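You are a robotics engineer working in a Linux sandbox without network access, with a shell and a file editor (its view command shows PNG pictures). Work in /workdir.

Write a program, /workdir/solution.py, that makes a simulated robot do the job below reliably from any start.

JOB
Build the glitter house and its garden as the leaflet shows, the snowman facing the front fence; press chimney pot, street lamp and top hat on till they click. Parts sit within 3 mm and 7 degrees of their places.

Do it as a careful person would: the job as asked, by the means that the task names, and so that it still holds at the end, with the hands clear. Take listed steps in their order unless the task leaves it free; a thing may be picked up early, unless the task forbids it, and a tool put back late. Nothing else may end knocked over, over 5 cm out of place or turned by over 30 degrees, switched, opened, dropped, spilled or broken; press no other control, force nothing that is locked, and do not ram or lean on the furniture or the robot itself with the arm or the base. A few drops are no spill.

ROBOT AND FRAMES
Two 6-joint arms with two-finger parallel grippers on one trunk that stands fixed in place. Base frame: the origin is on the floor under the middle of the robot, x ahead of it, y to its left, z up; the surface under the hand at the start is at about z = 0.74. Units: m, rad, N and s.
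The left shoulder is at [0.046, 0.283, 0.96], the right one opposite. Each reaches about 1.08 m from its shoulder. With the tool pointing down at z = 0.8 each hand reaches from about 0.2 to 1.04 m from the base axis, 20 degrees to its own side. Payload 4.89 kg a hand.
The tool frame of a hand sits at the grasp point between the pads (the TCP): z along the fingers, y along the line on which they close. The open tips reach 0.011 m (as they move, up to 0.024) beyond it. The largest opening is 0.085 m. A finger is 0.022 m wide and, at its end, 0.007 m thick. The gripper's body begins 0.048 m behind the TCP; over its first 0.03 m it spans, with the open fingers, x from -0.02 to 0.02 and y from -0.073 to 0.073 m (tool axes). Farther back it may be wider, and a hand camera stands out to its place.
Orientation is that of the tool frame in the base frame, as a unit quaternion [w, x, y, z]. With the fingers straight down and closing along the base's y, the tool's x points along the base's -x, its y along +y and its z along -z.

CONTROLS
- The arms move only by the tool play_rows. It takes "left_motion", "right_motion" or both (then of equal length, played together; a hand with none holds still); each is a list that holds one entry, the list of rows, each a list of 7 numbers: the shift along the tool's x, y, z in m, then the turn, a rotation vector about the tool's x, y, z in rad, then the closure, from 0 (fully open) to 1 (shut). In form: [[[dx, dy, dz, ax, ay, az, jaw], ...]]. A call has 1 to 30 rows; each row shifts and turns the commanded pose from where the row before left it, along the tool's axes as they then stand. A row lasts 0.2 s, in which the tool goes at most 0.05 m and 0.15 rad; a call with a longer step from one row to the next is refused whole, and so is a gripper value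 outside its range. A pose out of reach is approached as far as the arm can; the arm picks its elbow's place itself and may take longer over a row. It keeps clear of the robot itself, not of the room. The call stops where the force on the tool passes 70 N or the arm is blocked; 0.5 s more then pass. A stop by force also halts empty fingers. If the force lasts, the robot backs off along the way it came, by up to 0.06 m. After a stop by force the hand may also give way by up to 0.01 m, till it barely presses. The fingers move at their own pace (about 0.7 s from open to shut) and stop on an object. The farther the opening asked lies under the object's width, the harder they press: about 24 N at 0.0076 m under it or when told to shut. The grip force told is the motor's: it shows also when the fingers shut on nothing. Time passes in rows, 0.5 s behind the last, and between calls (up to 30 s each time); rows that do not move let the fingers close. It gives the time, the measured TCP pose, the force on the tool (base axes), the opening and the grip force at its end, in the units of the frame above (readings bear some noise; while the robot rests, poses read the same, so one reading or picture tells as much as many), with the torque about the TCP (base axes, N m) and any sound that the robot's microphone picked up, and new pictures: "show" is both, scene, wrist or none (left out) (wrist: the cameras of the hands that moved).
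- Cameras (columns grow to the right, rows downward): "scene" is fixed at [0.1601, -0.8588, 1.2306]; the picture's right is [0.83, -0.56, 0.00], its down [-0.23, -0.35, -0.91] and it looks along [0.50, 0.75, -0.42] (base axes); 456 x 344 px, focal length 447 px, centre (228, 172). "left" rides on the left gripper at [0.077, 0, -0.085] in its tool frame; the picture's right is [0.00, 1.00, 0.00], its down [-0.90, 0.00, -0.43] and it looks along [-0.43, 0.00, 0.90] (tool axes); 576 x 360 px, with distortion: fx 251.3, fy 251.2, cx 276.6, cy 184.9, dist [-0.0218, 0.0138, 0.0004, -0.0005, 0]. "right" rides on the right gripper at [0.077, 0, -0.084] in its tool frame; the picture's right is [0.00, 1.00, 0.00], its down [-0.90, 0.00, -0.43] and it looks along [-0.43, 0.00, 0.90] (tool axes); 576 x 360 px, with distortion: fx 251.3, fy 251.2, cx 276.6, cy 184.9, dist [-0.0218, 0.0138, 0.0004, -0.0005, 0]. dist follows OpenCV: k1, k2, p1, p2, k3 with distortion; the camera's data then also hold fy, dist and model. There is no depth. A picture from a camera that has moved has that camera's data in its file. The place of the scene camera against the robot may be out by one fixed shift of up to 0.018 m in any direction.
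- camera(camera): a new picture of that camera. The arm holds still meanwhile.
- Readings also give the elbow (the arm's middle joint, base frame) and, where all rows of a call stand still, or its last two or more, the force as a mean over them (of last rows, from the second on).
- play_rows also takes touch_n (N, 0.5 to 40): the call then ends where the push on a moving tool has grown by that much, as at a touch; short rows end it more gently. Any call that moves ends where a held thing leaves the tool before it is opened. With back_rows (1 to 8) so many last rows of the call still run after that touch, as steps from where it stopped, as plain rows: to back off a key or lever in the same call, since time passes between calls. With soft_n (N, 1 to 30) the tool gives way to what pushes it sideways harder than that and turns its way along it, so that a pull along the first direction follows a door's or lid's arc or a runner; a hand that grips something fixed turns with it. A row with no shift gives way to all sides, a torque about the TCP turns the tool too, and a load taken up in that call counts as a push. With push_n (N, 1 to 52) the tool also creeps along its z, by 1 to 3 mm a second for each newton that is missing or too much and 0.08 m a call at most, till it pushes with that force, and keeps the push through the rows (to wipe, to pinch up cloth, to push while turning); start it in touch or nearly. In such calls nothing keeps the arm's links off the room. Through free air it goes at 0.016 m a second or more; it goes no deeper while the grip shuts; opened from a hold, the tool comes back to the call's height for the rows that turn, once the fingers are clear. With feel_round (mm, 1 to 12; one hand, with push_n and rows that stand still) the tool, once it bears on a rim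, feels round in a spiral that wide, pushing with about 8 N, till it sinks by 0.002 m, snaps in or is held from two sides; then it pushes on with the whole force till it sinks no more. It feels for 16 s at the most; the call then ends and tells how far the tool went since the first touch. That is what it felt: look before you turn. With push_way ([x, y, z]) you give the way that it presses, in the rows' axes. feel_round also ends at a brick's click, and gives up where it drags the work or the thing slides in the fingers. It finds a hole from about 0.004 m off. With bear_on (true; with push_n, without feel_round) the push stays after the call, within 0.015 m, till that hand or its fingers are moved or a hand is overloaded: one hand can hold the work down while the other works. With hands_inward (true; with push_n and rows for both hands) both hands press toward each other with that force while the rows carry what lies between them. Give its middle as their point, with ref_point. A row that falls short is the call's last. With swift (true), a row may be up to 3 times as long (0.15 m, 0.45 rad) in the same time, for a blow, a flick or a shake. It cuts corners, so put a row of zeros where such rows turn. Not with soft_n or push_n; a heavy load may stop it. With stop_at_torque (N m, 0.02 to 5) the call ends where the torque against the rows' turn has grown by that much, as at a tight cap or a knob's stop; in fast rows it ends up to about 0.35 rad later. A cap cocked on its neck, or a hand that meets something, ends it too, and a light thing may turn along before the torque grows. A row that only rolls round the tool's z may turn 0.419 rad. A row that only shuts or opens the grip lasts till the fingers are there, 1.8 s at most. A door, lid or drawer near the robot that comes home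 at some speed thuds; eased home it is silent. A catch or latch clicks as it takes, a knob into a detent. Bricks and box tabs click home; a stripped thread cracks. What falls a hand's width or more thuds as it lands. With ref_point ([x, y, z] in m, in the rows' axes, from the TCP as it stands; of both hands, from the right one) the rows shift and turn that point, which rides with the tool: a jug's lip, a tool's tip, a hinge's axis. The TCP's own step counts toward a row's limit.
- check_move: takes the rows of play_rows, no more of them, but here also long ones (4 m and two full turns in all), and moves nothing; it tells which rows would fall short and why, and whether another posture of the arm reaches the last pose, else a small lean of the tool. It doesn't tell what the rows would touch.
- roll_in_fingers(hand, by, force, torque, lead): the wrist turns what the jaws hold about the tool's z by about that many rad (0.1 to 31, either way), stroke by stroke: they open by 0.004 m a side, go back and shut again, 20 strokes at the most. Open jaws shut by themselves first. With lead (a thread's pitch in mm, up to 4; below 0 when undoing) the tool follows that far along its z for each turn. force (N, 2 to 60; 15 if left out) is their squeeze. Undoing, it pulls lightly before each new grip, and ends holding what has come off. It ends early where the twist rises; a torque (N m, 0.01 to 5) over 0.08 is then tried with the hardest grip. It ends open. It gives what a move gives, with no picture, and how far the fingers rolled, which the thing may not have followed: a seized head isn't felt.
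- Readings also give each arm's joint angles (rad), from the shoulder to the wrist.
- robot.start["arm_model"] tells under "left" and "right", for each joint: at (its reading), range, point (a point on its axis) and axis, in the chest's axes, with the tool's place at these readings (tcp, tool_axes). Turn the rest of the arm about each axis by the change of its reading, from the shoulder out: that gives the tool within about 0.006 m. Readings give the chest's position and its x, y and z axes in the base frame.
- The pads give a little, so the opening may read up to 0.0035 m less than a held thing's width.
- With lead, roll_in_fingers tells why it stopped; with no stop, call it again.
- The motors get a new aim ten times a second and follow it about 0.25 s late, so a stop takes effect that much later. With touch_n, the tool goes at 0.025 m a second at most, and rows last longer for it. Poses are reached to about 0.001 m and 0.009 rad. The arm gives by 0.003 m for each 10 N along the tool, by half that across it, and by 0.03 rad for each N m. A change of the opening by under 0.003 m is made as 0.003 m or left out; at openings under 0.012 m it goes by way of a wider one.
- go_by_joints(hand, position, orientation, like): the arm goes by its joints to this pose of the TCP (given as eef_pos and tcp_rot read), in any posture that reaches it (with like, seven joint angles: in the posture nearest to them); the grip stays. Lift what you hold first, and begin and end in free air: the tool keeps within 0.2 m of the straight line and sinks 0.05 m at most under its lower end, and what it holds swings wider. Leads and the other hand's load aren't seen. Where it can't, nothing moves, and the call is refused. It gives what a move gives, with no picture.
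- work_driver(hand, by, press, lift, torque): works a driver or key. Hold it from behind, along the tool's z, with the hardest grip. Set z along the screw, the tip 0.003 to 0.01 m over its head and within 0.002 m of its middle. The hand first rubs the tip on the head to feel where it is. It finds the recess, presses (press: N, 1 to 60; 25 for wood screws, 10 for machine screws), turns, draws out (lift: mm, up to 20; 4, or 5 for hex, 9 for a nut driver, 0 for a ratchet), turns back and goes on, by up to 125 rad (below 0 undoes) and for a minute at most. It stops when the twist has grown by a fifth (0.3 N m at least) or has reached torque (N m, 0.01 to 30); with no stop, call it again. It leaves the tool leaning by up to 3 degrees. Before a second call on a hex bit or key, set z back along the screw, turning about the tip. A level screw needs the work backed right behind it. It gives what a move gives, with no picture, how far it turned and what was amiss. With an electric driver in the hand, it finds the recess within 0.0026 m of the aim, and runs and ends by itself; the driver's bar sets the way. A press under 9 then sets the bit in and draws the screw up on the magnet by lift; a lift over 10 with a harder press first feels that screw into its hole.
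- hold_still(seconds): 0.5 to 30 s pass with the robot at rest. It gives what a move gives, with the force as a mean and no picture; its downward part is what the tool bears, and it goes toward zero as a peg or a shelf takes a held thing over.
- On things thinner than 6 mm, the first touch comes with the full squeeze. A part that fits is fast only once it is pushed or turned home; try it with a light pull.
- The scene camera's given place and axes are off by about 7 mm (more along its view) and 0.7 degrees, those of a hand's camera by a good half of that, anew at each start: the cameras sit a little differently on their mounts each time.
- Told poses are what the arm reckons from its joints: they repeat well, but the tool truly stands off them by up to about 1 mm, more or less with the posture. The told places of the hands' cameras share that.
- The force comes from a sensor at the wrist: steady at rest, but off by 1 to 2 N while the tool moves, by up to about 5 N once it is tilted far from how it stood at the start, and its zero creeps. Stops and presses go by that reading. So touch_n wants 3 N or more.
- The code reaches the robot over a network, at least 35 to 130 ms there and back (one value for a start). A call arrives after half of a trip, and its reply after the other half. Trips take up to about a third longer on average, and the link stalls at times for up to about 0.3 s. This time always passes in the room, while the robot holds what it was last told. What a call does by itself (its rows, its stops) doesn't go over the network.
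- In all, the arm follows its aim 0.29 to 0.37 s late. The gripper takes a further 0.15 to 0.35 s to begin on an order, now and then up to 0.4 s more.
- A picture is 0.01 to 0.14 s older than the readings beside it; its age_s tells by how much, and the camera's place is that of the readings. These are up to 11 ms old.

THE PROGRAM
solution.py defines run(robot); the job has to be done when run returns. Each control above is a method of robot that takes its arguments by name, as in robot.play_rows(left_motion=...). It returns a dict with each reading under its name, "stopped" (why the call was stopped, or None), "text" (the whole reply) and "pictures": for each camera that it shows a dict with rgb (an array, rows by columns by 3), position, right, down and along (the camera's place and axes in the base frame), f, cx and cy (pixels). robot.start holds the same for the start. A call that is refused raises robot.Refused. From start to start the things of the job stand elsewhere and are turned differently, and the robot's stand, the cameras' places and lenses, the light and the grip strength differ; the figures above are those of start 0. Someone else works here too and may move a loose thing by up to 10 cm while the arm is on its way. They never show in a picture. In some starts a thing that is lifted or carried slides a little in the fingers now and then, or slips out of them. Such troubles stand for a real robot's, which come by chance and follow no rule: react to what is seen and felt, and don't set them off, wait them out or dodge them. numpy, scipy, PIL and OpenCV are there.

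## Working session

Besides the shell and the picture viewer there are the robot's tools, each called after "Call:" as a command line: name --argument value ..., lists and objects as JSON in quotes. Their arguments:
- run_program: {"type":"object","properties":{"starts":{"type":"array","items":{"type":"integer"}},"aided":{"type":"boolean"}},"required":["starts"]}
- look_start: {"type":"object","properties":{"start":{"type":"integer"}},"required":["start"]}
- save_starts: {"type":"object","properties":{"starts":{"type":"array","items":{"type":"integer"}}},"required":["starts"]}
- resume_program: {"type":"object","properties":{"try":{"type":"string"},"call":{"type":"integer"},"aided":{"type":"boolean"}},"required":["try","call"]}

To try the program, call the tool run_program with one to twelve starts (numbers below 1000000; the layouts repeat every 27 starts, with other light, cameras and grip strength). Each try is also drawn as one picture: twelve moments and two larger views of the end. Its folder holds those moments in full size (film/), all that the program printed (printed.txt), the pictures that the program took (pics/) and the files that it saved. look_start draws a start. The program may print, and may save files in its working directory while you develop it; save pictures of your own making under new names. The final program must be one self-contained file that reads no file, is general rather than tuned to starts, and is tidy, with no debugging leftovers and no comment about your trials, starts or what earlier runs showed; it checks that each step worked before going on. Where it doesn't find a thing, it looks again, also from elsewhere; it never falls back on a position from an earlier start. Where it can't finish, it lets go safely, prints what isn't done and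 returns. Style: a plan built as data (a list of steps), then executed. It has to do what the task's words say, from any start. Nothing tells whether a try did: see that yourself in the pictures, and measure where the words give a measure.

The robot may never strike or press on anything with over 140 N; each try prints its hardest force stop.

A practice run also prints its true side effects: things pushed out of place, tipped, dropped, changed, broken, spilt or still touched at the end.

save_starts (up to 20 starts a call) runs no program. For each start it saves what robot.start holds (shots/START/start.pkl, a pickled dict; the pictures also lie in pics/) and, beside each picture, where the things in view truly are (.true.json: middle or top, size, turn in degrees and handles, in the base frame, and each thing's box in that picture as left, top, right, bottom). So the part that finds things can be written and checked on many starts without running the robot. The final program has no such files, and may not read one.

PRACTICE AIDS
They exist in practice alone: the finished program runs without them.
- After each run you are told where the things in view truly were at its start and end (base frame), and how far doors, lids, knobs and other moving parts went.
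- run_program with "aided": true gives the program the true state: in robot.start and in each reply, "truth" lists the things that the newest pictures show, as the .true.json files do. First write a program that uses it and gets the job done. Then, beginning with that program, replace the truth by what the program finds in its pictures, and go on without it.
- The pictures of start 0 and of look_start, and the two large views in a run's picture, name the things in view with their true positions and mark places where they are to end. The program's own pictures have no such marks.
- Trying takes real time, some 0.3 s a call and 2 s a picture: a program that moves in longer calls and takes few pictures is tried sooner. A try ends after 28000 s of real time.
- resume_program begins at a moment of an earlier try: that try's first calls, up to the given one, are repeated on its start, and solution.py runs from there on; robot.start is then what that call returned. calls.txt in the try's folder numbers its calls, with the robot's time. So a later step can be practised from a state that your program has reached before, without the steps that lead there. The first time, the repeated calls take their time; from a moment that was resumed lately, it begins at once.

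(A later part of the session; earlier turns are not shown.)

```bash
cd /workdir && cat src/20_view.py src/30_plate.py src/35_parts.py
```

```text
# ---------------------------------------------------------------------------- pictures

class Camera:
    """What has been learnt about one camera: its mounting error and its colour cast."""

    def __init__(self):
        self.error = np.zeros(6)
        self.white = None


class View:
    """One picture with its geometry, and the pose and opening of the hand that took it."""

    def __init__(self, picture, camera, base, tool, gap):
        self.camera, self.tool, self.gap = camera, tool, gap
        self.rgb = np.asarray(picture["rgb"], np.float32) / 255
        self.soft = cv2.GaussianBlur(self.rgb, (0, 0), 0.7)
        u, _, vt = np.linalg.svd(np.array([picture[k] for k in ("right", "down", "along")]).T)
        self.told = base @ pose(picture["position"], u @ vt)
        self.focal = np.array([picture["f"], picture.get("fy", picture["f"])])
        self.centre = np.array([picture["cx"], picture["cy"]])
        self.dist = np.array(picture.get("dist", [0] * 5), float)
        self.size = np.array(self.rgb.shape[1::-1])
        self.cache = {}

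    @property
    def eye(self):
        return nudged(self.told, self.camera.error)

    def project(self, points, eye=None):
        local = carry(inverse(self.eye if eye is None else eye), points)
        depth = np.maximum(local[..., 2], 1e-3)
        x, y = np.clip(local[..., 0] / depth, -3, 3), np.clip(local[..., 1] / depth, -3, 3)
        k1, k2, p1, p2, k3 = self.dist
        r = x * x + y * y
        gain = 1 + r * (k1 + r * (k2 + r * k3))
        bent = np.stack([x * gain + 2 * p1 * x * y + p2 * (r + 2 * x * x),
                         y * gain + 2 * p2 * x * y + p1 * (r + 2 * y * y)], -1)
        return bent * self.focal + self.centre

    def rays(self, pixels):
        flat = ((np.asarray(pixels, float) - self.centre) / self.focal).reshape(-1, 1, 2)
        flat = cv2.undistortPoints(flat, np.eye(3), self.dist).reshape(-1, 2)
        return np.c_[flat, np.ones(len(flat))] @ self.eye[:3, :3].T

    def shows(self, pixels, margin=2):
        return np.all((pixels > margin) & (pixels < self.size - 1 - margin), -1)

    def sample(self, image, pixels, smooth=False):
        """The image's values at an array of pixels, given as rows by columns by 2."""
        return cv2.remap(image, np.asarray(pixels, np.float32), None,
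                         cv2.INTER_CUBIC if smooth else cv2.INTER_LINEAR,
                         borderMode=cv2.BORDER_REPLICATE)


def flat_grid(frame, xs, ys, z=0.0):
    x, y = np.meshgrid(xs, ys, indexing="ij")
    return carry(frame, np.stack([x, y, np.full_like(x, z)], -1))


def peak_offsets(response, steps, best):
    """Where along the steps each row's best peak lies, how high it is, and whether it is inside."""
    inner = np.clip(best, 1, len(steps) - 2)
    a, b, c = (response[np.arange(len(best)), inner + k] for k in (-1, 0, 1))
    fine = np.clip(0.5 * (a - c) / np.minimum(a - 2 * b + c, -1e-9), -1, 1)
    return steps[inner] + fine * (steps[1] - steps[0]), b, best == inner


def image_normals(view, points, tangents, outward):
    """Pixels of points on an outline, and the outline's outward normals in the picture."""
    pixels = view.project(points)
    along = unit(view.project(points + tangents * 1e-4) - pixels)
    normals = np.c_[along[:, 1], -along[:, 0]]
    side = np.sum((view.project(points + outward * 1e-4) - pixels) * normals, 1)
    return pixels, normals * np.sign(side)[:, None]


# ---------------------------------------------------------------------------- the base plate

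def opening_outlines():
    """Points along the rims of the plate's slots and holes, with their outward normals."""
    points, normals = [], []
    for x, y, *size in OPENINGS:
        if len(size) == 1:
            angles = np.linspace(0, 2 * math.pi, 12 + int(size[0] / 2), endpoint=False)
            ways = np.c_[np.cos(angles), np.sin(angles)]
            points += list([x, y] + ways * size[0] / 2)
            normals += list(ways)
            continue
        for axis in (0, 1):
            way, across = np.eye(2)[axis], np.eye(2)[1 - axis]
            spots = np.linspace(-0.42, 0.42, 8) if size[1 - axis] > 10 else (-0.1, 0.1)
            for sign in (-1, 1):
                points += [[x, y] + way * sign * size[axis] / 2 + across * t * size[1 - axis]
                           for t in spots]
                normals += [way * sign] * len(spots)
    pad = np.zeros((len(points), 1))
    return np.hstack([points, pad]) * MM, np.hstack([normals, pad])


RIM_POINTS, RIM_NORMALS = opening_outlines()


def plate_pattern(cell):
    """The plate as seen from above: 1 for its top, 0 for its openings."""
    x, y = np.meshgrid(*(np.arange(-half + 6, half - 5, cell / MM) for half in PLATE_HALF),
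                       indexing="ij")
    pattern = np.ones(x.shape, np.float32)
    for cx, cy, *size in OPENINGS:
        if len(size) == 1:
            pattern[np.hypot(x - cx, y - cy) < size[0] / 2] = 0
        else:
            pattern[(abs(x - cx) < size[0] / 2) & (abs(y - cy) < size[1] / 2)] = 0
    return cv2.GaussianBlur(pattern, (0, 0), 3 * MM / cell)


def match_plate(view, around, reach, yaws):
    """The best match of the plate's pattern near a pose: its score and the kit frame."""
    cell = 2 * MM
    pattern = plate_pattern(cell)
    steps = np.arange(-reach, reach, cell)
    best = (-1.0, around)
    for yaw in yaws:
        frame = around @ pose(axes=yawed(yaw))
        pixels = view.project(flat_grid(frame, steps, steps))
        flat = view.sample(view.rgb.min(2), pixels) * view.shows(pixels)
        flat = cv2.GaussianBlur(flat, (0, 0), 2.5 * MM / cell)
        flat[::2, ::2] += 0.03  # keeps blank areas from matching
        score = cv2.matchTemplate(flat, pattern, cv2.TM_CCOEFF_NORMED)
        spot = np.unravel_index(score.argmax(), score.shape)
        middle = steps[0] + (np.array(spot) + (np.array(pattern.shape) - 1) / 2) * cell
        if score[spot] > best[0]:
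            best = (float(score[spot]), frame @ pose([*middle, 0]))
    return best


def rim_edges(view, kit, reach):
    """Finds the rims in a picture: their kit points, their pixels and the normals there."""
    axes = kit[:3, :3].T
    points = carry(kit, RIM_POINTS)
    pixels, normals = image_normals(view, points, np.cross(UP, RIM_NORMALS) @ axes,
                                    RIM_NORMALS @ axes)
    steps = np.arange(-reach, reach + 0.01, 0.25)
    light = cv2.GaussianBlur(view.rgb.min(2) ** 2.2, (0, 0), 0.6)
    lines = pixels[:, None] + normals[:, None] * steps[:, None]
    values = map_coordinates(light, [lines[..., 1], lines[..., 0]], order=3, mode="nearest")
    slope = np.gradient(values, axis=1)
    offset, strength, inner = peak_offsets(slope, steps, slope.argmax(1))
    good = inner & (strength > 0.03 * values.max(1)) & (strength > 0.004) & view.shows(pixels, 6)
    return RIM_POINTS[good], (pixels + normals * offset[:, None])[good], normals[good]


def rim_misses(view, kit, edges, eye):
    points, pixels, normals = edges
    return np.sum((view.project(carry(kit, points), eye) - pixels) * normals, 1)


def level_nudged(kit, change):
    return nudged(kit, [change[0], change[1], change[2], 0, 0, change[3]])


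def calibrate(views, kit):
    """Solves for the kit frame and the mounting error of the camera that took the views.

    Returns the kit frame and the share of the rims that the solution explains.
    """
    camera = views[0].camera
    spread = np.r_[np.array([4, 4, 12]) * MM, np.full(3, 0.8 * DEG), np.full(3, 50 * MM), 0.3,
                   np.full(3 * len(views), 0.3 * MM)]
    state = np.r_[camera.error, np.zeros(len(spread) - 6)] / spread

    def misses(scaled, edges):
        x = scaled * spread
        found = [rim_misses(view, level_nudged(kit, x[6:10]), seen,
                            shifted(nudged(view.told, x[:6]), slack))
                 for view, seen, slack in zip(views, edges, x[10:].reshape(-1, 3))]
        return np.concatenate(found)

    for reach in (14, 12, 9, 6, 4, 2.5, 2):
        edges = [rim_edges(view, level_nudged(kit, (state * spread)[6:10]), reach)
                 for view in views]
        loose = np.r_[np.ones(10), np.full(len(state) - 10, 1 if reach < 5 else 5)]
        state = least_squares(
            lambda s: np.r_[softened(misses(s, edges), reach / 6), s * loose * reach / 6],
            state, max_nfev=12).x
        camera.error = (state * spread)[:6]
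    solved = level_nudged(kit, (state * spread)[6:10])
    seen = sum(view.shows(view.project(carry(solved, RIM_POINTS)), 6).sum() for view in views)
    return solved, np.sum(abs(misses(state, edges)) < 0.6) / max(seen, 1)


def softened(misses, scale):
    """Residuals whose squares grow only slowly beyond the scale."""
    return np.sign(misses) * scale * np.sqrt(np.log1p((misses / scale) ** 2))



def plate_white(views, kit):
    """The colour in which the camera shows the white plate."""
    spots = flat_grid(kit, np.linspace(-0.07, 0.07, 20), np.linspace(-0.11, 0.11, 30))
    seen = [view.sample(view.rgb, pixels)[view.shows(pixels) & (pixels[..., 1] < view.centre[1])]
            for view in views for pixels in [view.project(spots)]]
    return np.median(np.vstack(seen), 0)


# ---------------------------------------------------------------------------- seeing the parts

# Ranges of hue (degrees), saturation and brightness (1 is the plate's), and how telling each is.
COLOURS = {
    "green": ((70, 140), (0.3, 1), (0.08, 0.7), 1),
    "purple": ((250, 335), (0.22, 1), (0.08, 0.7), 1),
    "red": ((-14, 9), (0.33, 1), (0.2, 2), 1),
    "crimson": ((-14, 10), (0.72, 1), (0.15, 0.8), 1),
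    "clay": ((12, 24), (0.6, 1), (0.22, 2), 1),
    "umber": ((-10, 11), (0.75, 1), (0, 0.4), 0.7),
    "blue": ((200, 265), (0.2, 1), (0.12, 0.8), 1.5),
    "yellow": ((40, 60), (0.62, 1), (0.45, 2), 1.5),
    "amber": ((33, 44), (0.64, 1), (0.5, 2), 2),
    "pink": ((-28, 4), (0.17, 0.58), (0.45, 2), 1),
    "mint": ((95, 175), (0.15, 0.6), (0.35, 2), 1),
    "black": ((0, 360), (0, 0.42), (0, 0.33), 1),
    "white": ((0, 360), (0, 0.2), (0.6, 2), 0.5),
    "pale": ((0, 360), (0, 0.24), (0.3, 2), 1),
    "ivory": ((28, 58), (0.055, 0.2), (0.6, 2), 0.7),
    "cream": ((25, 58), (0.055, 0.33), (0.45, 2), 0.15),
    "wood": ((26, 35), (0.42, 0.72), (0.35, 2), 0.2),
}


def ramp(value, low, high, soft):
    """1 from low to high, and falling to 0 outside: within soft, and well before the value does."""
    return np.clip(1 + np.minimum((value - low) / min(soft, low / 2 + 1e-6), (high - value) / soft), 0, 1)


def coloured(view, colour):
    """How much each pixel looks like the colour, from 0 to 1."""
    if "hsv" not in view.cache:
        balanced = view.soft / view.camera.white.astype(np.float32)
        hue, saturation, value = cv2.split(cv2.cvtColor(balanced, cv2.COLOR_RGB2HSV))
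        view.cache["hsv"] = hue, saturation * value / np.maximum(value, 0.18), value
    if colour not in view.cache:
        hue, saturation, value = view.cache["hsv"]
        (first, last), saturations, values, _ = COLOURS[colour]
        off = abs((hue - (first + last) / 2 + 180) % 360 - 180)
        view.cache[colour] = (ramp(off, 0, (last - first) / 2, 3 + (last - first) / 10)
                              * ramp(saturation, *saturations, 0.1) * ramp(value, *values, 0.1))
    return view.cache[colour]


def strokes(image, faint):
    """The edges in an image as two maps: the cosine and sine of their doubled directions.
    Edges much stronger than faint ones all count alike."""
    x, y = (np.atleast_3d(cv2.Scharr(image, -1, *way, scale=1 / 32)) for way in ((1, 0), (0, 1)))
    xx, yy, xy = (cv2.GaussianBlur(product.mean(2), (0, 0), 0.6) for product in (x * x, y * y, x * y))
    return np.array([xx - yy, 2 * xy]) / (xx + yy + faint ** 2)


def lattice(low, high, step):
    xs, ys = (np.arange(a, b + step, step) for a, b in zip(low, high))
    return np.stack(np.meshgrid(xs, ys), -1)


class Sight:
    """A view together with how far one can see in it before a known body is in the way."""

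    def __init__(self, view, bodies):
        self.view, self.eye = view, view.eye
        pixels = lattice((0, 0), view.size - 2, 2)
        if "rays" not in view.cache:
            view.cache["rays"] = view.rays(pixels.reshape(-1, 2)).reshape(*pixels.shape[:2], 3)
        self.rays = view.cache["rays"]
        hand = Body([*fingers(whole_mm(view.gap)), HOUSING[0][0]], view.tool)
        depth = np.where(np.isfinite(self.depths([hand])), 0, np.minimum(self.depths(bodies), 9))
        self.depth = cv2.erode(depth.astype(np.float32), np.ones((3, 3), np.uint8))
        self.unclaimed = 1 - self.covered([body for body in bodies if body.pieces[0].colour])

    def covered(self, bodies):
        """1 where the picture shows any of the bodies."""
        return cv2.resize(np.float32(np.isfinite(self.depths(bodies))), tuple(self.view.size))

    def depths(self, bodies):
        nearest = np.full(self.rays.shape[:2], np.inf)
        for body in bodies:
            for piece in body.pieces:
                corners = carry(body.frame, piece.corners)
                ahead = (corners - self.eye[:3, 3]) @ self.eye[:3, 2] > 0.01
                window = np.s_[:, :]
                if ahead.all():
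                    pixels = self.view.project(corners) / 2
                    low, high = (np.maximum(edge, 0).astype(int)
                                 for edge in (pixels.min(0) - 3, pixels.max(0) + 4))
                    window = np.s_[low[1]:high[1], low[0]:high[0]]
                rays = self.rays[window]
                if ahead.any() and rays.size:
                    found = first_hits([piece], body.frame, self.eye[:3, 3], rays.reshape(-1, 3))[1]
                    nearest[window] = np.minimum(nearest[window], found.reshape(rays.shape[:2]))
        return nearest

    def slotless(self):
        """1 in the picture, apart from where it shows an empty slot."""
        dark = self.view.soft.max(2) < 0.35 * self.view.camera.white.max()
        return 1 - cv2.dilate(np.float32(dark & (self.covered(MOUTHS) > 0)), np.ones((7, 7), np.uint8))

    def telltale(self, colour):
        """What gives a part of this key colour away. A pale one shows only by its many edges."""
        seen = coloured(self.view, colour)
        if colour == "pale":
            seen = np.hypot(*strokes(self.view.rgb, 0.03)) * cv2.dilate(seen, None) * self.slotless
        if colour in ("pale", "ivory"):
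            seen = seen * (self.covered(FIXTURES[len(FLOORS):]) == 0)
        return seen * cv2.erode(self.unclaimed, None)

    def distance(self, points):
        return (points - self.eye[:3, 3]) @ self.eye[:3, 2]

    def free(self, pixels, distance):
        """Whether something at this distance would show at these pixels."""
        column, row = np.moveaxis(np.clip(np.round(pixels / 2), 0, np.array(self.depth.shape[::-1]) - 1), -1, 0)
        return self.view.shows(pixels) & (self.depth[row.astype(int), column.astype(int)] > distance - 4 * MM)

    def colours(self, kind, frame, pixels):
        """The part's colour at each pixel, or an empty string, and the part's distance there."""
        index, depth = first_hits(SHAPES[kind], frame, self.eye[:3, 3], self.view.rays(pixels.reshape(-1, 2)))
        names = np.array([piece.colour for piece in SHAPES[kind]] + [""])
        return names[index].reshape(pixels.shape[:-1]), depth.reshape(pixels.shape[:-1])


class Template:
    """A part as one picture would show it, to be compared with that picture at many shifts."""

    def __init__(self, sight, kind, frame, shifts):
        view, middle = sight.view, middle_of(kind, frame)
        corners, distance = view.project(carry(frame, CORNERS[kind])), sight.distance(middle)
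        low, high, scale = corners.min(0), corners.max(0), view.focal[0] / distance
        step = math.sqrt(np.prod(high - low)) / (24 if len(shifts) > 1 else 48)
        step = max(1.0, 1.2 * MM * scale if kind == "fence" else step)
        moves = (view.project(middle + shifts) - view.project(middle)) / step
        reach = math.ceil(abs(moves).max()) + 1
        self.sight, self.frame, self.cell, self.moves = sight, frame, step / scale, moves + reach
        self.pixels = lattice(low - (reach + 5) * step, high + (reach + 5) * step, step)
        self.inner = self.pixels[reach:-reach, reach:-reach]
        self.names, self.depth = sight.colours(kind, frame, self.inner)
        self.body = np.float32(self.names != "")
        distance -= 20 * MM
        if len(shifts) == 1:
            distance = np.pad(np.where(self.body, self.depth, distance), reach, "edge")
        self.free = np.float32(sight.free(self.pixels, distance))
        self.share = self.summed(self.free, self.body) / (self.body.sum() + 1e-6)

    def seen(self, image):
        return self.sight.view.sample(image, self.pixels)

    def summed(self, image, mask):
        """The sum of what shows of the image under the mask, for each shift."""
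        sums = cv2.matchTemplate(image * self.free, mask, cv2.TM_CCORR)
        return self.sight.view.sample(sums, self.moves[None])[0]

    def colour_match(self, colour):
        """How well one of the part's colours matches, and how much that counts."""
        own, seen = np.float32(self.names == colour), self.seen(coloured(self.sight.view, colour))
        around = np.maximum(cv2.dilate(own, None, iterations=5 if colour == "black" else 2), self.body) - own
        union = np.maximum(self.summed(self.free, own) + self.summed(seen, around), 0) + 0.01
        return self.summed(seen, own) / union, COLOURS[colour][3] * np.sqrt(union) * self.cell

    def edge_match(self):
        """How well the edges of a pale flat part match, and how much of its face shows."""
        sight, view = self.sight, self.sight.view
        rays = view.rays(self.inner.reshape(-1, 2)).reshape(*self.body.shape, 3)
        hits = sight.eye[:3, 3] + rays * np.minimum(self.depth, 9)[..., None]
        face = self.body * (abs(carry(inverse(self.frame), hits)[..., 0]) > 2.45 * MM)
        drawn = strokes(cv2.GaussianBlur(self.body + face, (0, 0), 0.6), 0.25)
        found = strokes(self.seen(view.soft), 0.015) * self.seen(sight.slotless)
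        fit = sum(map(self.summed, found, drawn)) / (self.summed(self.free, np.hypot(*drawn)) + 1)
        area = np.maximum(self.summed(self.free, face), 0)
        paleness = self.summed(self.seen(coloured(view, "pale")), face) / (area + 1)
        return 2 * fit * np.minimum(1, 1.3 * paleness), area * self.cell ** 2


def likeness(sights, kind, frame, shifts=np.zeros((1, 3)), only=None):
    """How well the pictures match the part, and what share of it shows, for each shift."""
    middle, nothing = middle_of(kind, frame), np.zeros(len(shifts))
    templates = [Template(sight, kind, frame, shifts) for sight in sights
                 if sight.distance(middle) > 0.06 and sight.view.shows(sight.view.project(middle), -20)]
    if kind == "fence" and not only:
        doubt, matches = (20 * MM) ** 2, [one.edge_match() for one in templates]
    else:
        colours = [only] if only else {piece.colour for piece in SHAPES[kind]}
        doubt, matches = 1e-9, [one.colour_match(colour) for one in templates for colour in colours]
    weight = sum((weight for _, weight in matches), nothing)
    score = sum((fit * weight for fit, weight in matches), nothing)
    share = np.mean([one.share for one in templates] or [nothing], 0)
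    return score / (weight + doubt), share * weight / (weight + doubt)


def outline(sight, kind, frame):
    """Visible points where the part's colours end: in its own frame, with normals and colours."""
    view, found = sight.view, []
    for piece in SHAPES[kind]:
        corners = view.project(carry(frame, piece.corners))
        ring = cv2.convexHull(corners.astype(np.float32), returnPoints=False)[:, 0]
        ring = np.r_[ring, ring[0]]
        sides = np.diff(corners[ring], axis=0)
        ends = np.r_[0, np.cumsum(np.linalg.norm(sides, axis=1))]
        at = np.linspace(0, ends[-1], int(np.clip(ends[-1] / 2.5, 8, 120)), endpoint=False) + 0.01
        points = np.stack([np.interp(at, ends, values) for values in piece.corners[ring].T], 1)
        along = unit(sides[np.minimum(np.searchsorted(ends, at), len(sides)) - 1])
        found.append((points, np.c_[along[:, 1], -along[:, 0]], np.full(len(at), piece.colour)))
    points, normals, names = map(np.concatenate, zip(*found))
    places = carry(frame, points)
    pixels = view.project(places)
    (inside, outside), (depth, _) = sight.colours(kind, frame, np.stack([pixels - 0.3 * normals, pixels + 1.2 * normals]))
    good = ((inside == names) & (outside != names) & sight.free(pixels, sight.distance(places))
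            & (depth > sight.distance(places) - 8 * MM) & view.shows(pixels, 4))
    return points[good], normals[good], names[good]


def edges(sight, kind, frame, reach):
    """Looks for the part's outline: its points, their pixels, normals and weights."""
    view = sight.view
    points, normals, names = outline(sight, kind, frame)
    pixels = view.project(carry(frame, points))
    if not len(points):
        return points, pixels, normals, np.zeros(0)
    steps = np.arange(-reach - 2, reach + 2.01, 0.5)
    lines = pixels[:, None] + normals[:, None] * steps[:, None]
    values = view.sample(view.soft, lines, smooth=True)
    slope = np.linalg.norm(values[:, 5:-3] - values[:, 3:-5], axis=2)
    own = np.zeros(lines.shape[:2])
    for colour in np.unique(names):
        own[names == colour] = view.sample(coloured(view, colour), lines[names == colour])
    drop = (own[:, :-8] + own[:, 2:-6] - own[:, 6:-2] - own[:, 8:]) / 2
    peaks = slope >= cv2.dilate(slope, np.ones((1, 3), np.uint8))
    merit = peaks * np.minimum(slope, 0.15) * (0.2 + np.maximum(drop, -0.2)) / (1 + (steps[4:-4] / reach) ** 2)
    best = merit.argmax(1)
    offset, _, inner = peak_offsets(slope, steps[4:-4], best)
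    weights = np.clip(merit[np.arange(len(best)), best] / 0.05 - 0.05, 0, 1) * inner
    return points, pixels + normals * offset[:, None], normals, weights


def refine(sights, kind, frame, spread, axes=np.eye(3), reaches=(6, 4, 3, 2, 2)):
    """Fits the part's outline to the pictures, starting from a pose that is trusted as far as
    the spread says (three shifts and three turns, in the given axes).

    Returns the pose and the share of the outline that was found.
    """
    middle = carry(frame, MIDDLES[kind])

    def moved(state):
        change = state * spread
        return shifted(spun_about(frame, middle, axes @ change[3:]), axes @ change[:3])

    def misses(state):
        at = moved(state)
        return np.concatenate([np.sum((sight.view.project(carry(at, points), sight.eye) - pixels) * normals, 1)
                               for sight, (points, pixels, normals, _) in zip(sights, found)])

    state = np.zeros(6)
    for reach in reaches:
        found = [edges(sight, kind, moved(state), reach) for sight in sights]
        weights = np.concatenate([seen[3] for seen in found])
        if len(weights) < 8:
            return frame, 0.0
        miss = misses(state)
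        rates = np.stack([misses(state + 0.01 * way) - miss for way in np.eye(6)], 1) / 0.01
        change = np.zeros(6)
        for scale in np.linspace(reach / 2, max(reach / 5, 0.5), 6):
            trust = weights / (1 + ((miss + rates @ change) / scale) ** 2) / (2 + scale) ** 2
            change = -np.linalg.solve(rates.T * trust @ rates + np.eye(6), rates.T * trust @ miss + state)
        state += change
    return moved(state), float(np.mean((abs(misses(state)) < 1) * np.minimum(weights * 3, 1)))
```

```bash
cd /workdir && cat src/38_find.py src/40_relief.py src/50_hand.py
```

```text
# ---------------------------------------------------------------------------- finding the parts

Found = namedtuple("Found", "score frame")
NOTHING = Found(0.0, None)
FREE_FIT = np.r_[np.full(3, 6 * MM), np.full(3, 15 * DEG)]
LEVEL_FIT = np.array([4 * MM, 4 * MM, MM, 0.05 * DEG, 0.05 * DEG, 10 * DEG])
SLOT_FIT = np.r_[MM, MM, 0.05 * MM, np.full(3, 0.05 * DEG)]
HELD_FIT = np.array([1.5 * MM, 0.3 * MM, 3 * MM, 0.3 * DEG, 2 * DEG, 0.3 * DEG])
LEVELS = np.array([TABLE, BOARD, -9, RACK, 0]) * MM

# Degrees by which a part may lean on something, and by which a flat one may be rocked in its plane.
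LEANS, ROCKS = (32, 62, 145), (18, 40, 90)


def best_of(found):
    return max(found, key=lambda one: one.score, default=NOTHING)


def blobs(image, blur):
    """How much the image peaks at each pixel, at this blur. Lines and edges count for little."""
    soft = cv2.GaussianBlur(image, (0, 0), blur)
    xx, yy, xy = (cv2.Sobel(soft, -1, *way, scale=blur ** 2 / 4) for way in ((2, 0), (0, 2), (1, 1)))
    return np.maximum(-(xx + yy) / 2 - 0.7 * np.hypot((xx - yy) / 2, xy), 0)


def colour_spots(sights, kind, xs, ys, count):
    """Places in a stretch of the kit frame at which the pictures agree on the part's key colour."""
    key, radius = KINDS[kind].key, KINDS[kind].radius * MM
    cell = max(3 * MM, radius / 4)
    heights = np.arange(TABLE * MM + min(radius / 2, 6 * MM), 0.055, 2 * cell)
    places = np.stack([flat_grid(pose(), np.arange(*xs, cell), np.arange(*ys, cell), z)
                       for z in heights])
    flat = places.reshape(-1, places.shape[2], 3)
    votes, seen = np.zeros((2, *flat.shape[:2]))
    for sight in sights:
        view = sight.view
        blur = 0.7 * radius * view.focal[0] / np.linalg.norm(flat.mean((0, 1)) - sight.eye[:3, 3])
        pixels = view.project(flat, sight.eye)
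        free = sight.free(pixels, sight.distance(flat) + 4 * MM)
        free &= view.sample(sight.unclaimed, pixels) > 0.5
        votes += free * view.sample(np.sqrt(blobs(sight.telltale(key), blur)), pixels)
        seen += free
    votes = (votes / np.maximum(seen + 0.5, 2.5)).reshape(places.shape[:3])
    spots, least = [], max(0.05, 0.45 * votes.max())
    while len(spots) < count and votes.max() > least:
        spots.append(places[np.unravel_index(votes.argmax(), votes.shape)])
        votes[np.linalg.norm(places[..., :2] - spots[-1][:2], axis=-1) < 8 * MM + 1.5 * radius] = 0
    return spots


def resting_poses(kind, spot):
    """The ways in which the part may rest or lean with its key colour over the spot."""
    key, _, tilts, turns, _ = KINDS[kind]
    centre = UP * np.mean([p.corners[:, 2].mean() for p in SHAPES[kind] if p.colour == key])
    on_plate = FLOORS[-1].distance(np.array([[spot[0], spot[1], -MM]]))[0] < 0
    attitudes = [pitched(tilt * DEG) for tilt in (*tilts, *(t for t in LEANS if t < max(tilts)))]
    attitudes += [turn([rock * DEG, 0, 0]) for rock in ROCKS if kind in PANELS]
    for attitude in attitudes:
        span = 360 if abs(attitude[2, 2]) < 0.999 else 360 // turns if turns else 1
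        for yaw in range(0, span, 12 if kind == "fence" else 20):
            axes = yawed(yaw * DEG) @ attitude
            frame = pose(spot - axes @ centre, axes)
            yield raised(frame, (0 if on_plate else BOARD * MM) - lowest(kind, frame))


def judged(sights, kind, frame, found_share):
    score, share = likeness(sights, kind, frame)
    return Found(float(score[0] * min(1, share[0] / 0.4) * (0.4 + 0.6 * found_share)), frame)


def climbed(sights, kind, frame):
    """The best match near a pose, reached by trying ever smaller turns and shifts."""
    cube = np.array(list(itertools.product(range(-2, 3), repeat=3)))
    best = Found(-1, frame)
    for size, axis, sign in itertools.product((8, 5, 3, 2), np.eye(3), (1, -1)):
        shifts = cube * size / 5 * MM
        tried = best.frame @ spun_about(pose(), MIDDLES[kind], axis * sign * size * DEG)
        scores = likeness(sights, kind, tried, shifts)[0]
        best = best_of([best, Found(scores.max(), shifted(tried, shifts[scores.argmax()]))])
    return best.frame


def settled(sights, kind, frame):
    """Fits the part freely and then, where that explains the pictures as well, as resting level."""
    if kind == "fence":
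        frame = climbed(sights, kind, frame)
    wide = {"roof": (12, 9, 6, 4, 3), "fence": ()}.get(kind, (6, 4, 3))
    frame, share = refine(sights, kind, frame, FREE_FIT, reaches=(*wide, 2, 2))
    free = judged(sights, kind, frame, share)
    tilt = min(np.array(KINDS[kind].tilts) * DEG, key=lambda t: abs(t - tilt_of(frame)))
    lean = unit(np.cross(UP, frame[:3, 2])) * (tilt - tilt_of(frame))
    level = spun_about(frame, middle_of(kind, frame), lean)
    drop = min(LEVELS - lowest(kind, level), key=abs)
    if abs(drop) > 3 * MM or np.linalg.norm(lean) * MIDDLES[kind][2] > 2.5 * MM:
        return free
    level, level_share = refine(sights, kind, raised(level, drop), LEVEL_FIT, reaches=(3, 2, 2))
    return judged(sights, kind, level, level_share) if level_share > share - 0.08 else free


def faced(sights, snowman):
    """The snowman spun about its own axis till its nose lies where the pictures show it, and then
    finely till its buttons and eyes do."""
    spun = [snowman @ pose(axes=yawed(angle * DEG)) for angle in range(0, 360, 8)]
    nose = best_of(Found(likeness(sights, "snowman", frame, only="clay")[0][0], frame)
                   for frame in spun)
    score, rough = settled(sights, "snowman", nose.frame)
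    angles = np.arange(-12, 12.1, 0.5)
    spun = [rough @ pose(axes=yawed(angle * DEG)) for angle in angles]
    places, outward = carry_all(spun, COALS), unit(COALS * [1, 1, 0]) @ rough[:3, :3].T
    dark = -0.02 * (angles / 12) ** 2
    for sight in sights:
        pixels = sight.view.project(places)
        light = sight.view.sample(sight.view.soft, pixels, smooth=True).mean(2)
        facing = np.sum(unit(sight.eye[:3, 3] - places.mean(0)) * outward, 1)
        shown = sight.free(pixels, sight.distance(places)).all(0) * np.maximum(facing - 0.15, 0)
        dark += (1 - light / (light.max(0) + 0.01)) @ shown
    return Found(score, spun[dark.argmax()])


def recognise(sights, kind, spots):
    """The part's best explanations of the pictures near the spots, best first."""
    reach = (7 + 0.6 * KINDS[kind].radius) * MM
    steps = np.linspace(-reach, reach, 15)
    shifts = np.array([(x, y, z * MM) for x in steps for y in steps for z in (-9, 0, 9)])
    rough = {}
    for number, spot in enumerate(spots):
        for frame in resting_poses(kind, spot):
            score, share = likeness(sights, kind, frame, shifts)
            score *= np.minimum(1, share / 0.4)
            group = number, round(tilt_of(frame), 1), round(heading(frame) / 2)
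            if score.max() > rough.get(group, NOTHING).score:
                rough[group] = Found(score.max(), shifted(frame, shifts[score.argmax()]))
    best = sorted(rough.values(), key=lambda found: -found.score)[:5]
    fitted = [settled(sights, kind, one.frame) for one in best if one.score > 0.6 * best[0].score]
    return sorted(fitted, key=lambda found: -found.score)


def in_slot(sights, kind, slot):
    """How well the pictures show the flat part standing in the slot, and where exactly."""
    return judged(sights, kind, *refine(sights, kind, slot, SLOT_FIT, reaches=(3, 2, 2)))


def overlaps(kind, frame, parts):
    inner = middle_of(kind, frame) + 0.6 * (carry(frame, part_skin(kind)) - middle_of(kind, frame))
    inside = [piece.distance(carry(inverse(part.frame), inner)) < 2 * MM
              for part in parts for piece in part.pieces]
    return np.mean(np.any(inside or [[False]], 0)) > 0.3


def seen_in_hand(sight, kind, frame):
    """Where a held part is now, given where it was; it may have slid or turned between the pads."""
    closing, fingerway = sight.view.tool[:3, 1:3].T
    axes = np.stack([unit(np.cross(closing, UP)), closing, unit(UP - closing * closing[2])], 1)
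    ways = [-UP, fingerway] if angle_between(-UP, fingerway) > 15 * DEG else [-UP]
    guesses = [frame] + [shifted(frame, way * slide * MM) for way in ways for slide in (4, 8, 12, 16)]
    guesses += [spun_about(frame, middle_of(kind, frame), closing * angle * DEG)
                for angle in (-16, -8, 8, 16)]
    fits = [judged([sight], kind, *refine([sight], kind, guess, HELD_FIT, axes, reaches=(4, 3, 2, 2)))
            for guess in guesses]
    best = best_of(fits)
    return best if best.score > 1.15 * fits[0].score else fits[0]


# ---------------------------------------------------------------------------- room to move

MAP_CORNER, MAP_SIZE = np.array([-240, -640]), np.array([560, 1240])
MOST_ROOM = 12


def map_cells(points):
    return np.clip(np.rint(points[..., :2] / MM).astype(int) - MAP_CORNER, 0, MAP_SIZE - 1)


def painted(heights, bodies):
    """A map of heights, one cell to the millimetre, with the bodies added."""
    heights = heights.copy()
    for body, piece in ((body, piece) for body in bodies for piece in body.pieces):
        corners = carry(body.frame, piece.corners)
        (x0, y0), (x1, y1) = map_cells(corners.min(0)), map_cells(corners.max(0)) + 1
        spots = (np.mgrid[x0:x1, y0:y1].reshape(2, -1).T + MAP_CORNER) * MM
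        sky = corners.mean(0) + 1000 * UP
        depth = first_hits([piece], body.frame, sky, np.c_[spots, np.zeros(len(spots))] - sky)[1]
        window = heights[x0:x1, y0:y1]
        window[:] = np.maximum(window, (sky[2] * (1 - depth)).reshape(window.shape))
    return heights


@functools.lru_cache(None)
def bare_heights():
    return painted(np.full(MAP_SIZE, -0.5, np.float32), FIXTURES)


def afloat(kind, frame):
    """The pose, raised where it would have the part slightly sunk into the bench."""
    points = carry(frame, CORNERS[kind])
    sunk = np.max(bare_heights()[tuple(map_cells(points).T)] - points[:, 2])
    return raised(frame, sunk) if 0 < sunk < 3.5 * MM else frame


class Relief:
    """The bench as seen from above, and the same grown by one millimetre after another."""

    def __init__(self, parts):
        self.parts, self.heights = parts, painted(bare_heights(), parts)
        self.layers = np.empty((MOST_ROOM, *MAP_SIZE), np.float16)
        grown = self.heights + np.float32(MM)
        for i in range(MOST_ROOM):
            kernel = cv2.getStructuringElement(cv2.MORPH_CROSS if i % 2 else cv2.MORPH_RECT, (3, 3))
            self.layers[i] = grown = cv2.dilate(grown, kernel) + np.float32(0.25 * MM)

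    def depth(self, points, layer=None):
        """How far the points lie under the relief."""
        x, y = np.moveaxis(map_cells(points), -1, 0)
        return (self.heights if layer is None else self.layers[layer])[x, y] - points[..., 2]

    def room(self, points):
        """How many whole millimetres each set of points stays clear, on any vertical way."""
        room = np.full(points.shape[:-1], MOST_ROOM)
        near = self.depth(points, -1) > 0
        x, y = map_cells(points[near]).T
        room[near] = np.sum(self.layers[:, x, y] < points[near][:, 2], 0)
        return room.min(-1)

    def bears(self, kind, frame):
        """Whether the part could be resting there: over the table, on or against something."""
        return (self.depth(middle_of(kind, frame)) > -0.2 and lowest(kind, frame) > (TABLE - 6) * MM
                and self.depth(carry(frame, part_skin(kind)), 2).max() > -5 * MM)

    def lift(self, tools, skin):
        """By how much the tool poses have to rise for the skin to pass over everything."""
        return max(0.0, self.depth(carry_all(tools, skin), -1).max() + 10 * MM)

    def free_spots(self, count):
        """Places on the board, at the side of the loose parts, that are far from anything."""
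        bare = abs(self.heights - BOARD * MM) < MM
        bare[:, map_cells(np.zeros(3))[1]:] = False
        edge, tall = (cv2.distanceTransform(mask.astype(np.uint8), cv2.DIST_L2, 5)
                      for mask in (bare, self.heights < 3 * MM))
        openness = np.minimum(edge, 30) + np.minimum(tall, 80) * (edge > 18)
        for _ in range(count):
            x, y = np.unravel_index(openness.argmax(), openness.shape)
            if edge[x, y] > 18:
                yield np.array([*(MAP_CORNER + (x, y)), BOARD]) * MM
            cv2.circle(openness, (int(y), int(x)), 45, 0, -1)


# ---------------------------------------------------------------------------- the arms

LENS = np.array([0.077, 0, -0.085])
LENS_ALONG = unit([-0.43, 0, 0.903])
LENS_DOWN = unit([-0.903, 0, -0.43])


def tool_axes(yaw, tilt=0.0):
    """The tool turned about the vertical, its fingers tilted away from its camera's side."""
    return yawed(yaw) @ pitched(-tilt) @ DOWN


def viewing(target, yaw, tilt, distance, height=-0.25):
    """The tool pose from which the camera sees the target at this height in its picture."""
    axes = tool_axes(yaw, tilt)
    return pose(target - axes @ (LENS + unit(LENS_ALONG + height * LENS_DOWN) * distance), axes)


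class Arm:
    """The kinematics of one arm."""

    def __init__(self, start, side, base):
        model = start["arm_model"][side]
        chest = base @ pose(start["chest position"], np.array(start["chest axes"]).T)
        self.used = [i for i, axis in enumerate(model["axis"]) if any(axis)]
        self.home = np.array(model["at"])[self.used]
        self.limits = np.array(model["range"])[self.used]
        self.points = carry(chest, np.array(model["point"])[self.used])
        self.axes = unit(np.array(model["axis"])[self.used] @ chest[:3, :3].T)
        self.tool = chest @ pose(model["tcp"], np.array(model["tool_axes"]).T)

    def forward(self, joints):
        """The tool's pose, and each joint's place and axis."""
        moved, points, axes = np.eye(4), [], []
        for point, axis, angle in zip(self.points, self.axes, joints - self.home):
            points.append(carry(moved, point))
            axes.append(moved[:3, :3] @ axis)
            moved = moved @ spun_about(pose(), point, axis * angle)
        return moved @ self.tool, np.array(points), np.array(axes)

    def bearing(self, place):
        """The direction of the arm's plane when the tool is at this place."""
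        reach = place[:2] - self.points[0, :2]
        offset = (self.tool[:3, 3] - self.points[0]) @ self.axes[1]
        sideways = np.clip(offset / np.linalg.norm(reach), -1, 1)
        return math.atan2(reach[1], reach[0]) - math.asin(sideways)

    def angles(self, tool):
        """The tool's lean (two numbers) and its roll, counted as the wrist can reach it."""
        lean = swing(-UP, tool[:3, 2])
        roll = heading(turn(-lean) @ tool[:3, :3] @ DOWN)
        bearing = self.bearing(tool[:3, 3] - tool[:3, 2] * 0.24)
        return np.array([lean[0], lean[1], bearing + wrapped(roll - bearing)])

    def between(self, a, b, step, turn_step=0.12):
        """Poses after a up to b, along a straight line and without wrapping the wrist."""
        first, change = self.angles(a), self.angles(b) - self.angles(a)
        way = b[:3, 3] - a[:3, 3]
        count = max(1, math.ceil(np.linalg.norm(way) / step),
                    math.ceil((np.linalg.norm(change[:2]) + abs(change[2])) / turn_step))
        poses = []
        for share in np.arange(1, count + 1) / count:
            lean_x, lean_y, roll = first + change * share
            poses.append(pose(a[:3, 3] + way * share, turn([lean_x, lean_y, 0]) @ tool_axes(roll)))
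        return poses

    def solve(self, tool):
        """Whether the arm reaches the tool pose with ease."""
        joints = self.home.copy()
        stages = self.between(self.tool, tool, 0.2, 0.6)
        for goal in stages + [tool] * 4:
            now, points, axes = self.forward(joints)
            miss = np.r_[goal[:3, 3] - now[:3, 3], turn_vector(goal[:3, :3] @ now[:3, :3].T)]
            rates = np.c_[np.cross(axes, now[:3, 3] - points), axes].T
            change = np.linalg.solve(rates.T @ rates + 1e-4 * np.eye(6), rates.T @ miss)
            joints += change / max(1.0, abs(change).max())
        inside = np.all((joints > self.limits[:, 0] + 0.12) & (joints < self.limits[:, 1] - 0.12))
        return bool(inside and abs(miss).max() < 2 * MM and abs(math.sin(joints[4])) > 0.35)


class Hand:
    """Moves one hand and keeps its latest readings."""

    def __init__(self, robot, side):
        self.robot, self.side, self.camera = robot, side, Camera()
        self.sign = 1 if side == "left" else -1
        self.base = pose()
        self.arm = Arm(robot.start, side, self.base)
        self.jaw, self.holding, self.clicked = 0.0, False, False
        self.reach, self.barred = {}, []
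        self.read(robot.start)
        self.aim = self.now

    def work_in(self, frame):
        """From now on all poses are given in this frame."""
        self.base, self.aim, self.now = (inverse(frame) @ p for p in (self.base, self.aim, self.now))
        self.arm, self.reach = Arm(self.robot.start, self.side, self.base), {}

    def parking(self):
        return self.base @ pose([0.38, 0.55 * self.sign, 1.1], DOWN)

    def read(self, reply):
        w, x, y, z = reply[self.side + "_tcp_rot"]
        axes = Rotation.from_quat([x, y, z, w]).as_matrix()
        self.now = self.base @ pose(reply[self.side + "_eef_pos"], axes)
        self.gap = reply[self.side + "_finger_gap"]
        self.force = np.array(reply[self.side + "_ft_force"])
        self.clicked |= any(sound in str(reply.get("heard")) for sound in ("snap", "click"))

    def view(self):
        picture = self.robot.camera(camera=self.side)["pictures"][self.side]
        return View(picture, self.camera, self.base, self.now, self.gap)

    def motion(self, poses):
        """The rows that take the commanded pose through the poses."""
        steps = [inverse(a) @ b for a, b in zip([self.aim, *poses], poses)]
        rows = [[float(v) for v in (*s[:3, 3], *turn_vector(s[:3, :3]), self.jaw)] for s in steps]
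        return {self.side + "_motion": [rows]}

    def strain(self, tool):
        """A small cost for a wrist that is rolled far round."""
        return 0.04 * (1 + unit(tool[:2, 1]) @ [0, -1])

    def reaches(self, tool):
        key = (*np.rint(tool[:3, 3] / 0.04), *np.rint(tool[:3, :3] * 30).ravel())
        if key not in self.reach:
            self.reach[key] = self.arm.solve(tool)
        near = (apart(tool, barred) for barred in self.barred)
        return self.reach[key] and not any(way < 0.05 and angle < 0.35 for way, angle in near)

    def confirms(self, tool):
        """Asks the robot whether the arm keeps clear of its body there, with some room to spare."""
        spare = shifted(tool, 15 * MM * unit((self.base - tool)[:3, 3]))
        poses = [*self.arm.between(self.aim, raised(spare, 0.08), 0.25, 0.6), spare]
        if "fall short" in self.robot.check_move(**self.motion(poses))["text"]:
            self.barred.append(tool)
            return False
        return True

    def play(self, poses, **options):
        """Takes the commanded pose through the poses, a row each. Returns why it stopped."""
        for first in range(0, len(poses), 30):
            batch = poses[first:first + 30]
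            reply = self.robot.play_rows(**self.motion(batch), **options)
            self.read(reply)
            self.track_aim(batch, reply["stopped"], options)
            if self.holding and (reply["stopped"] or not self.pinches()):
                self.check_hold()
            if reply["stopped"]:
                return reply["stopped"]
        return None

    def pinches(self):
        """Whether something keeps the fingers from closing as far as they were told."""
        return self.gap > (1 - self.jaw) * FULL_GAP + 1.4 * MM

    def check_hold(self):
        self.read(self.robot.play_rows(**self.motion([self.aim] * 2)))
        if not self.pinches():
            self.holding = False
            raise Trouble(f"the part left the {self.side} hand")

    def track_aim(self, batch, stopped, options):
        """Keeps the idea of the commanded pose in step with where the tool turns out to be."""
        way = -UP if "push_n" in options else unit(batch[-1][:3, 3] - self.aim[:3, 3])
        self.aim = batch[-1]
        if stopped or "push_n" in options:
            self.aim = shifted(self.aim, way * ((self.now - self.aim)[:3, 3] @ way))
        miss = (self.now - self.aim)[:3, 3]
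        twist = turn_vector(self.now[:3, :3] @ self.aim[:3, :3].T)
        reset = "soft_n" in options or "measured" in (stopped or "")
        if reset or np.linalg.norm(miss) > 2.5 * MM or np.linalg.norm(twist) > 1.5 * DEG:
            self.aim = self.now
        elif way.any() and not options:
            self.aim = pose(self.aim[:3, 3] + 0.25 * miss, turn(0.15 * twist) @ self.aim[:3, :3])

    def move(self, goal, step=0.04):
        """Goes to the goal in a straight line through free air."""
        for slack in (2 * MM, 2 * MM, 3.5 * MM):
            stopped = self.play(self.arm.between(self.aim, goal, step))
            if stopped:
                raise Trouble(f"the {self.side} hand was stopped: {stopped}")
            if abs(self.now - goal)[:3, 3].max() < slack and abs(self.now - goal).max() < 15 * slack:
                return
        self.barred.append(goal)
        raise Trouble(f"the {self.side} hand cannot reach its goal")

    def feel_to(self, goal, step=2 * MM, **options):
        """Goes toward the goal till it touches something. Returns whether it did."""
        return bool(self.play(self.arm.between(self.aim, goal, step), touch_n=4, **options))

    def lift_off(self):
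        """Lifts the held part clear, giving way where it sticks in a slot."""
        top = self.now[2, 3] + 12 * MM
        for give in ({}, {"soft_n": 1.5}, {"soft_n": 1.5}):
            if give:
                self.play([self.aim] * 6, **give)
            if not self.feel_to(raised(self.aim, top - self.aim[2, 3]), **give):
                return
        raise Trouble("it is stuck")

    def push(self, force, **options):
        """Presses straight down for a moment."""
        way = [float(v) for v in -UP @ self.aim[:3, :3]]
        self.play([self.aim] * 5, push_n=force, push_way=way, **options)

    def open_to(self, gap):
        self.holding = False
        self.jaw = float(np.clip(1 - gap / FULL_GAP, 0, 1))
        self.play([self.aim])

    def travel(self, goal, relief, load=np.zeros((0, 3)), opening=None):
        """Goes to the goal: straight up as far as needed, across, and straight down."""
        gaps = {whole_mm(self.gap), whole_mm(self.gap if opening is None else opening)}
        sagging = load - 10 * MM * UP @ goal[:3, :3]
        skin = np.vstack([load, sagging, *map(hand_skin, gaps)])
        ends = [raised(p, relief.lift([p], skin)) for p in (self.aim, goal)]
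        extra = relief.lift(self.arm.between(*ends, 0.012), skin)
        first, last = (raised(p, extra) for p in ends)
        pace = 0.03 if self.holding else 0.04
        if first[2, 3] > self.aim[2, 3] + 2 * MM:
            self.move(first, step=0.012)
        if opening is not None:
            self.open_to(opening)
        if last[2, 3] > goal[2, 3] + 2 * MM:
            self.move(last, pace)
            self.move(goal, step=0.012)
        else:
            self.move(goal, pace)
```

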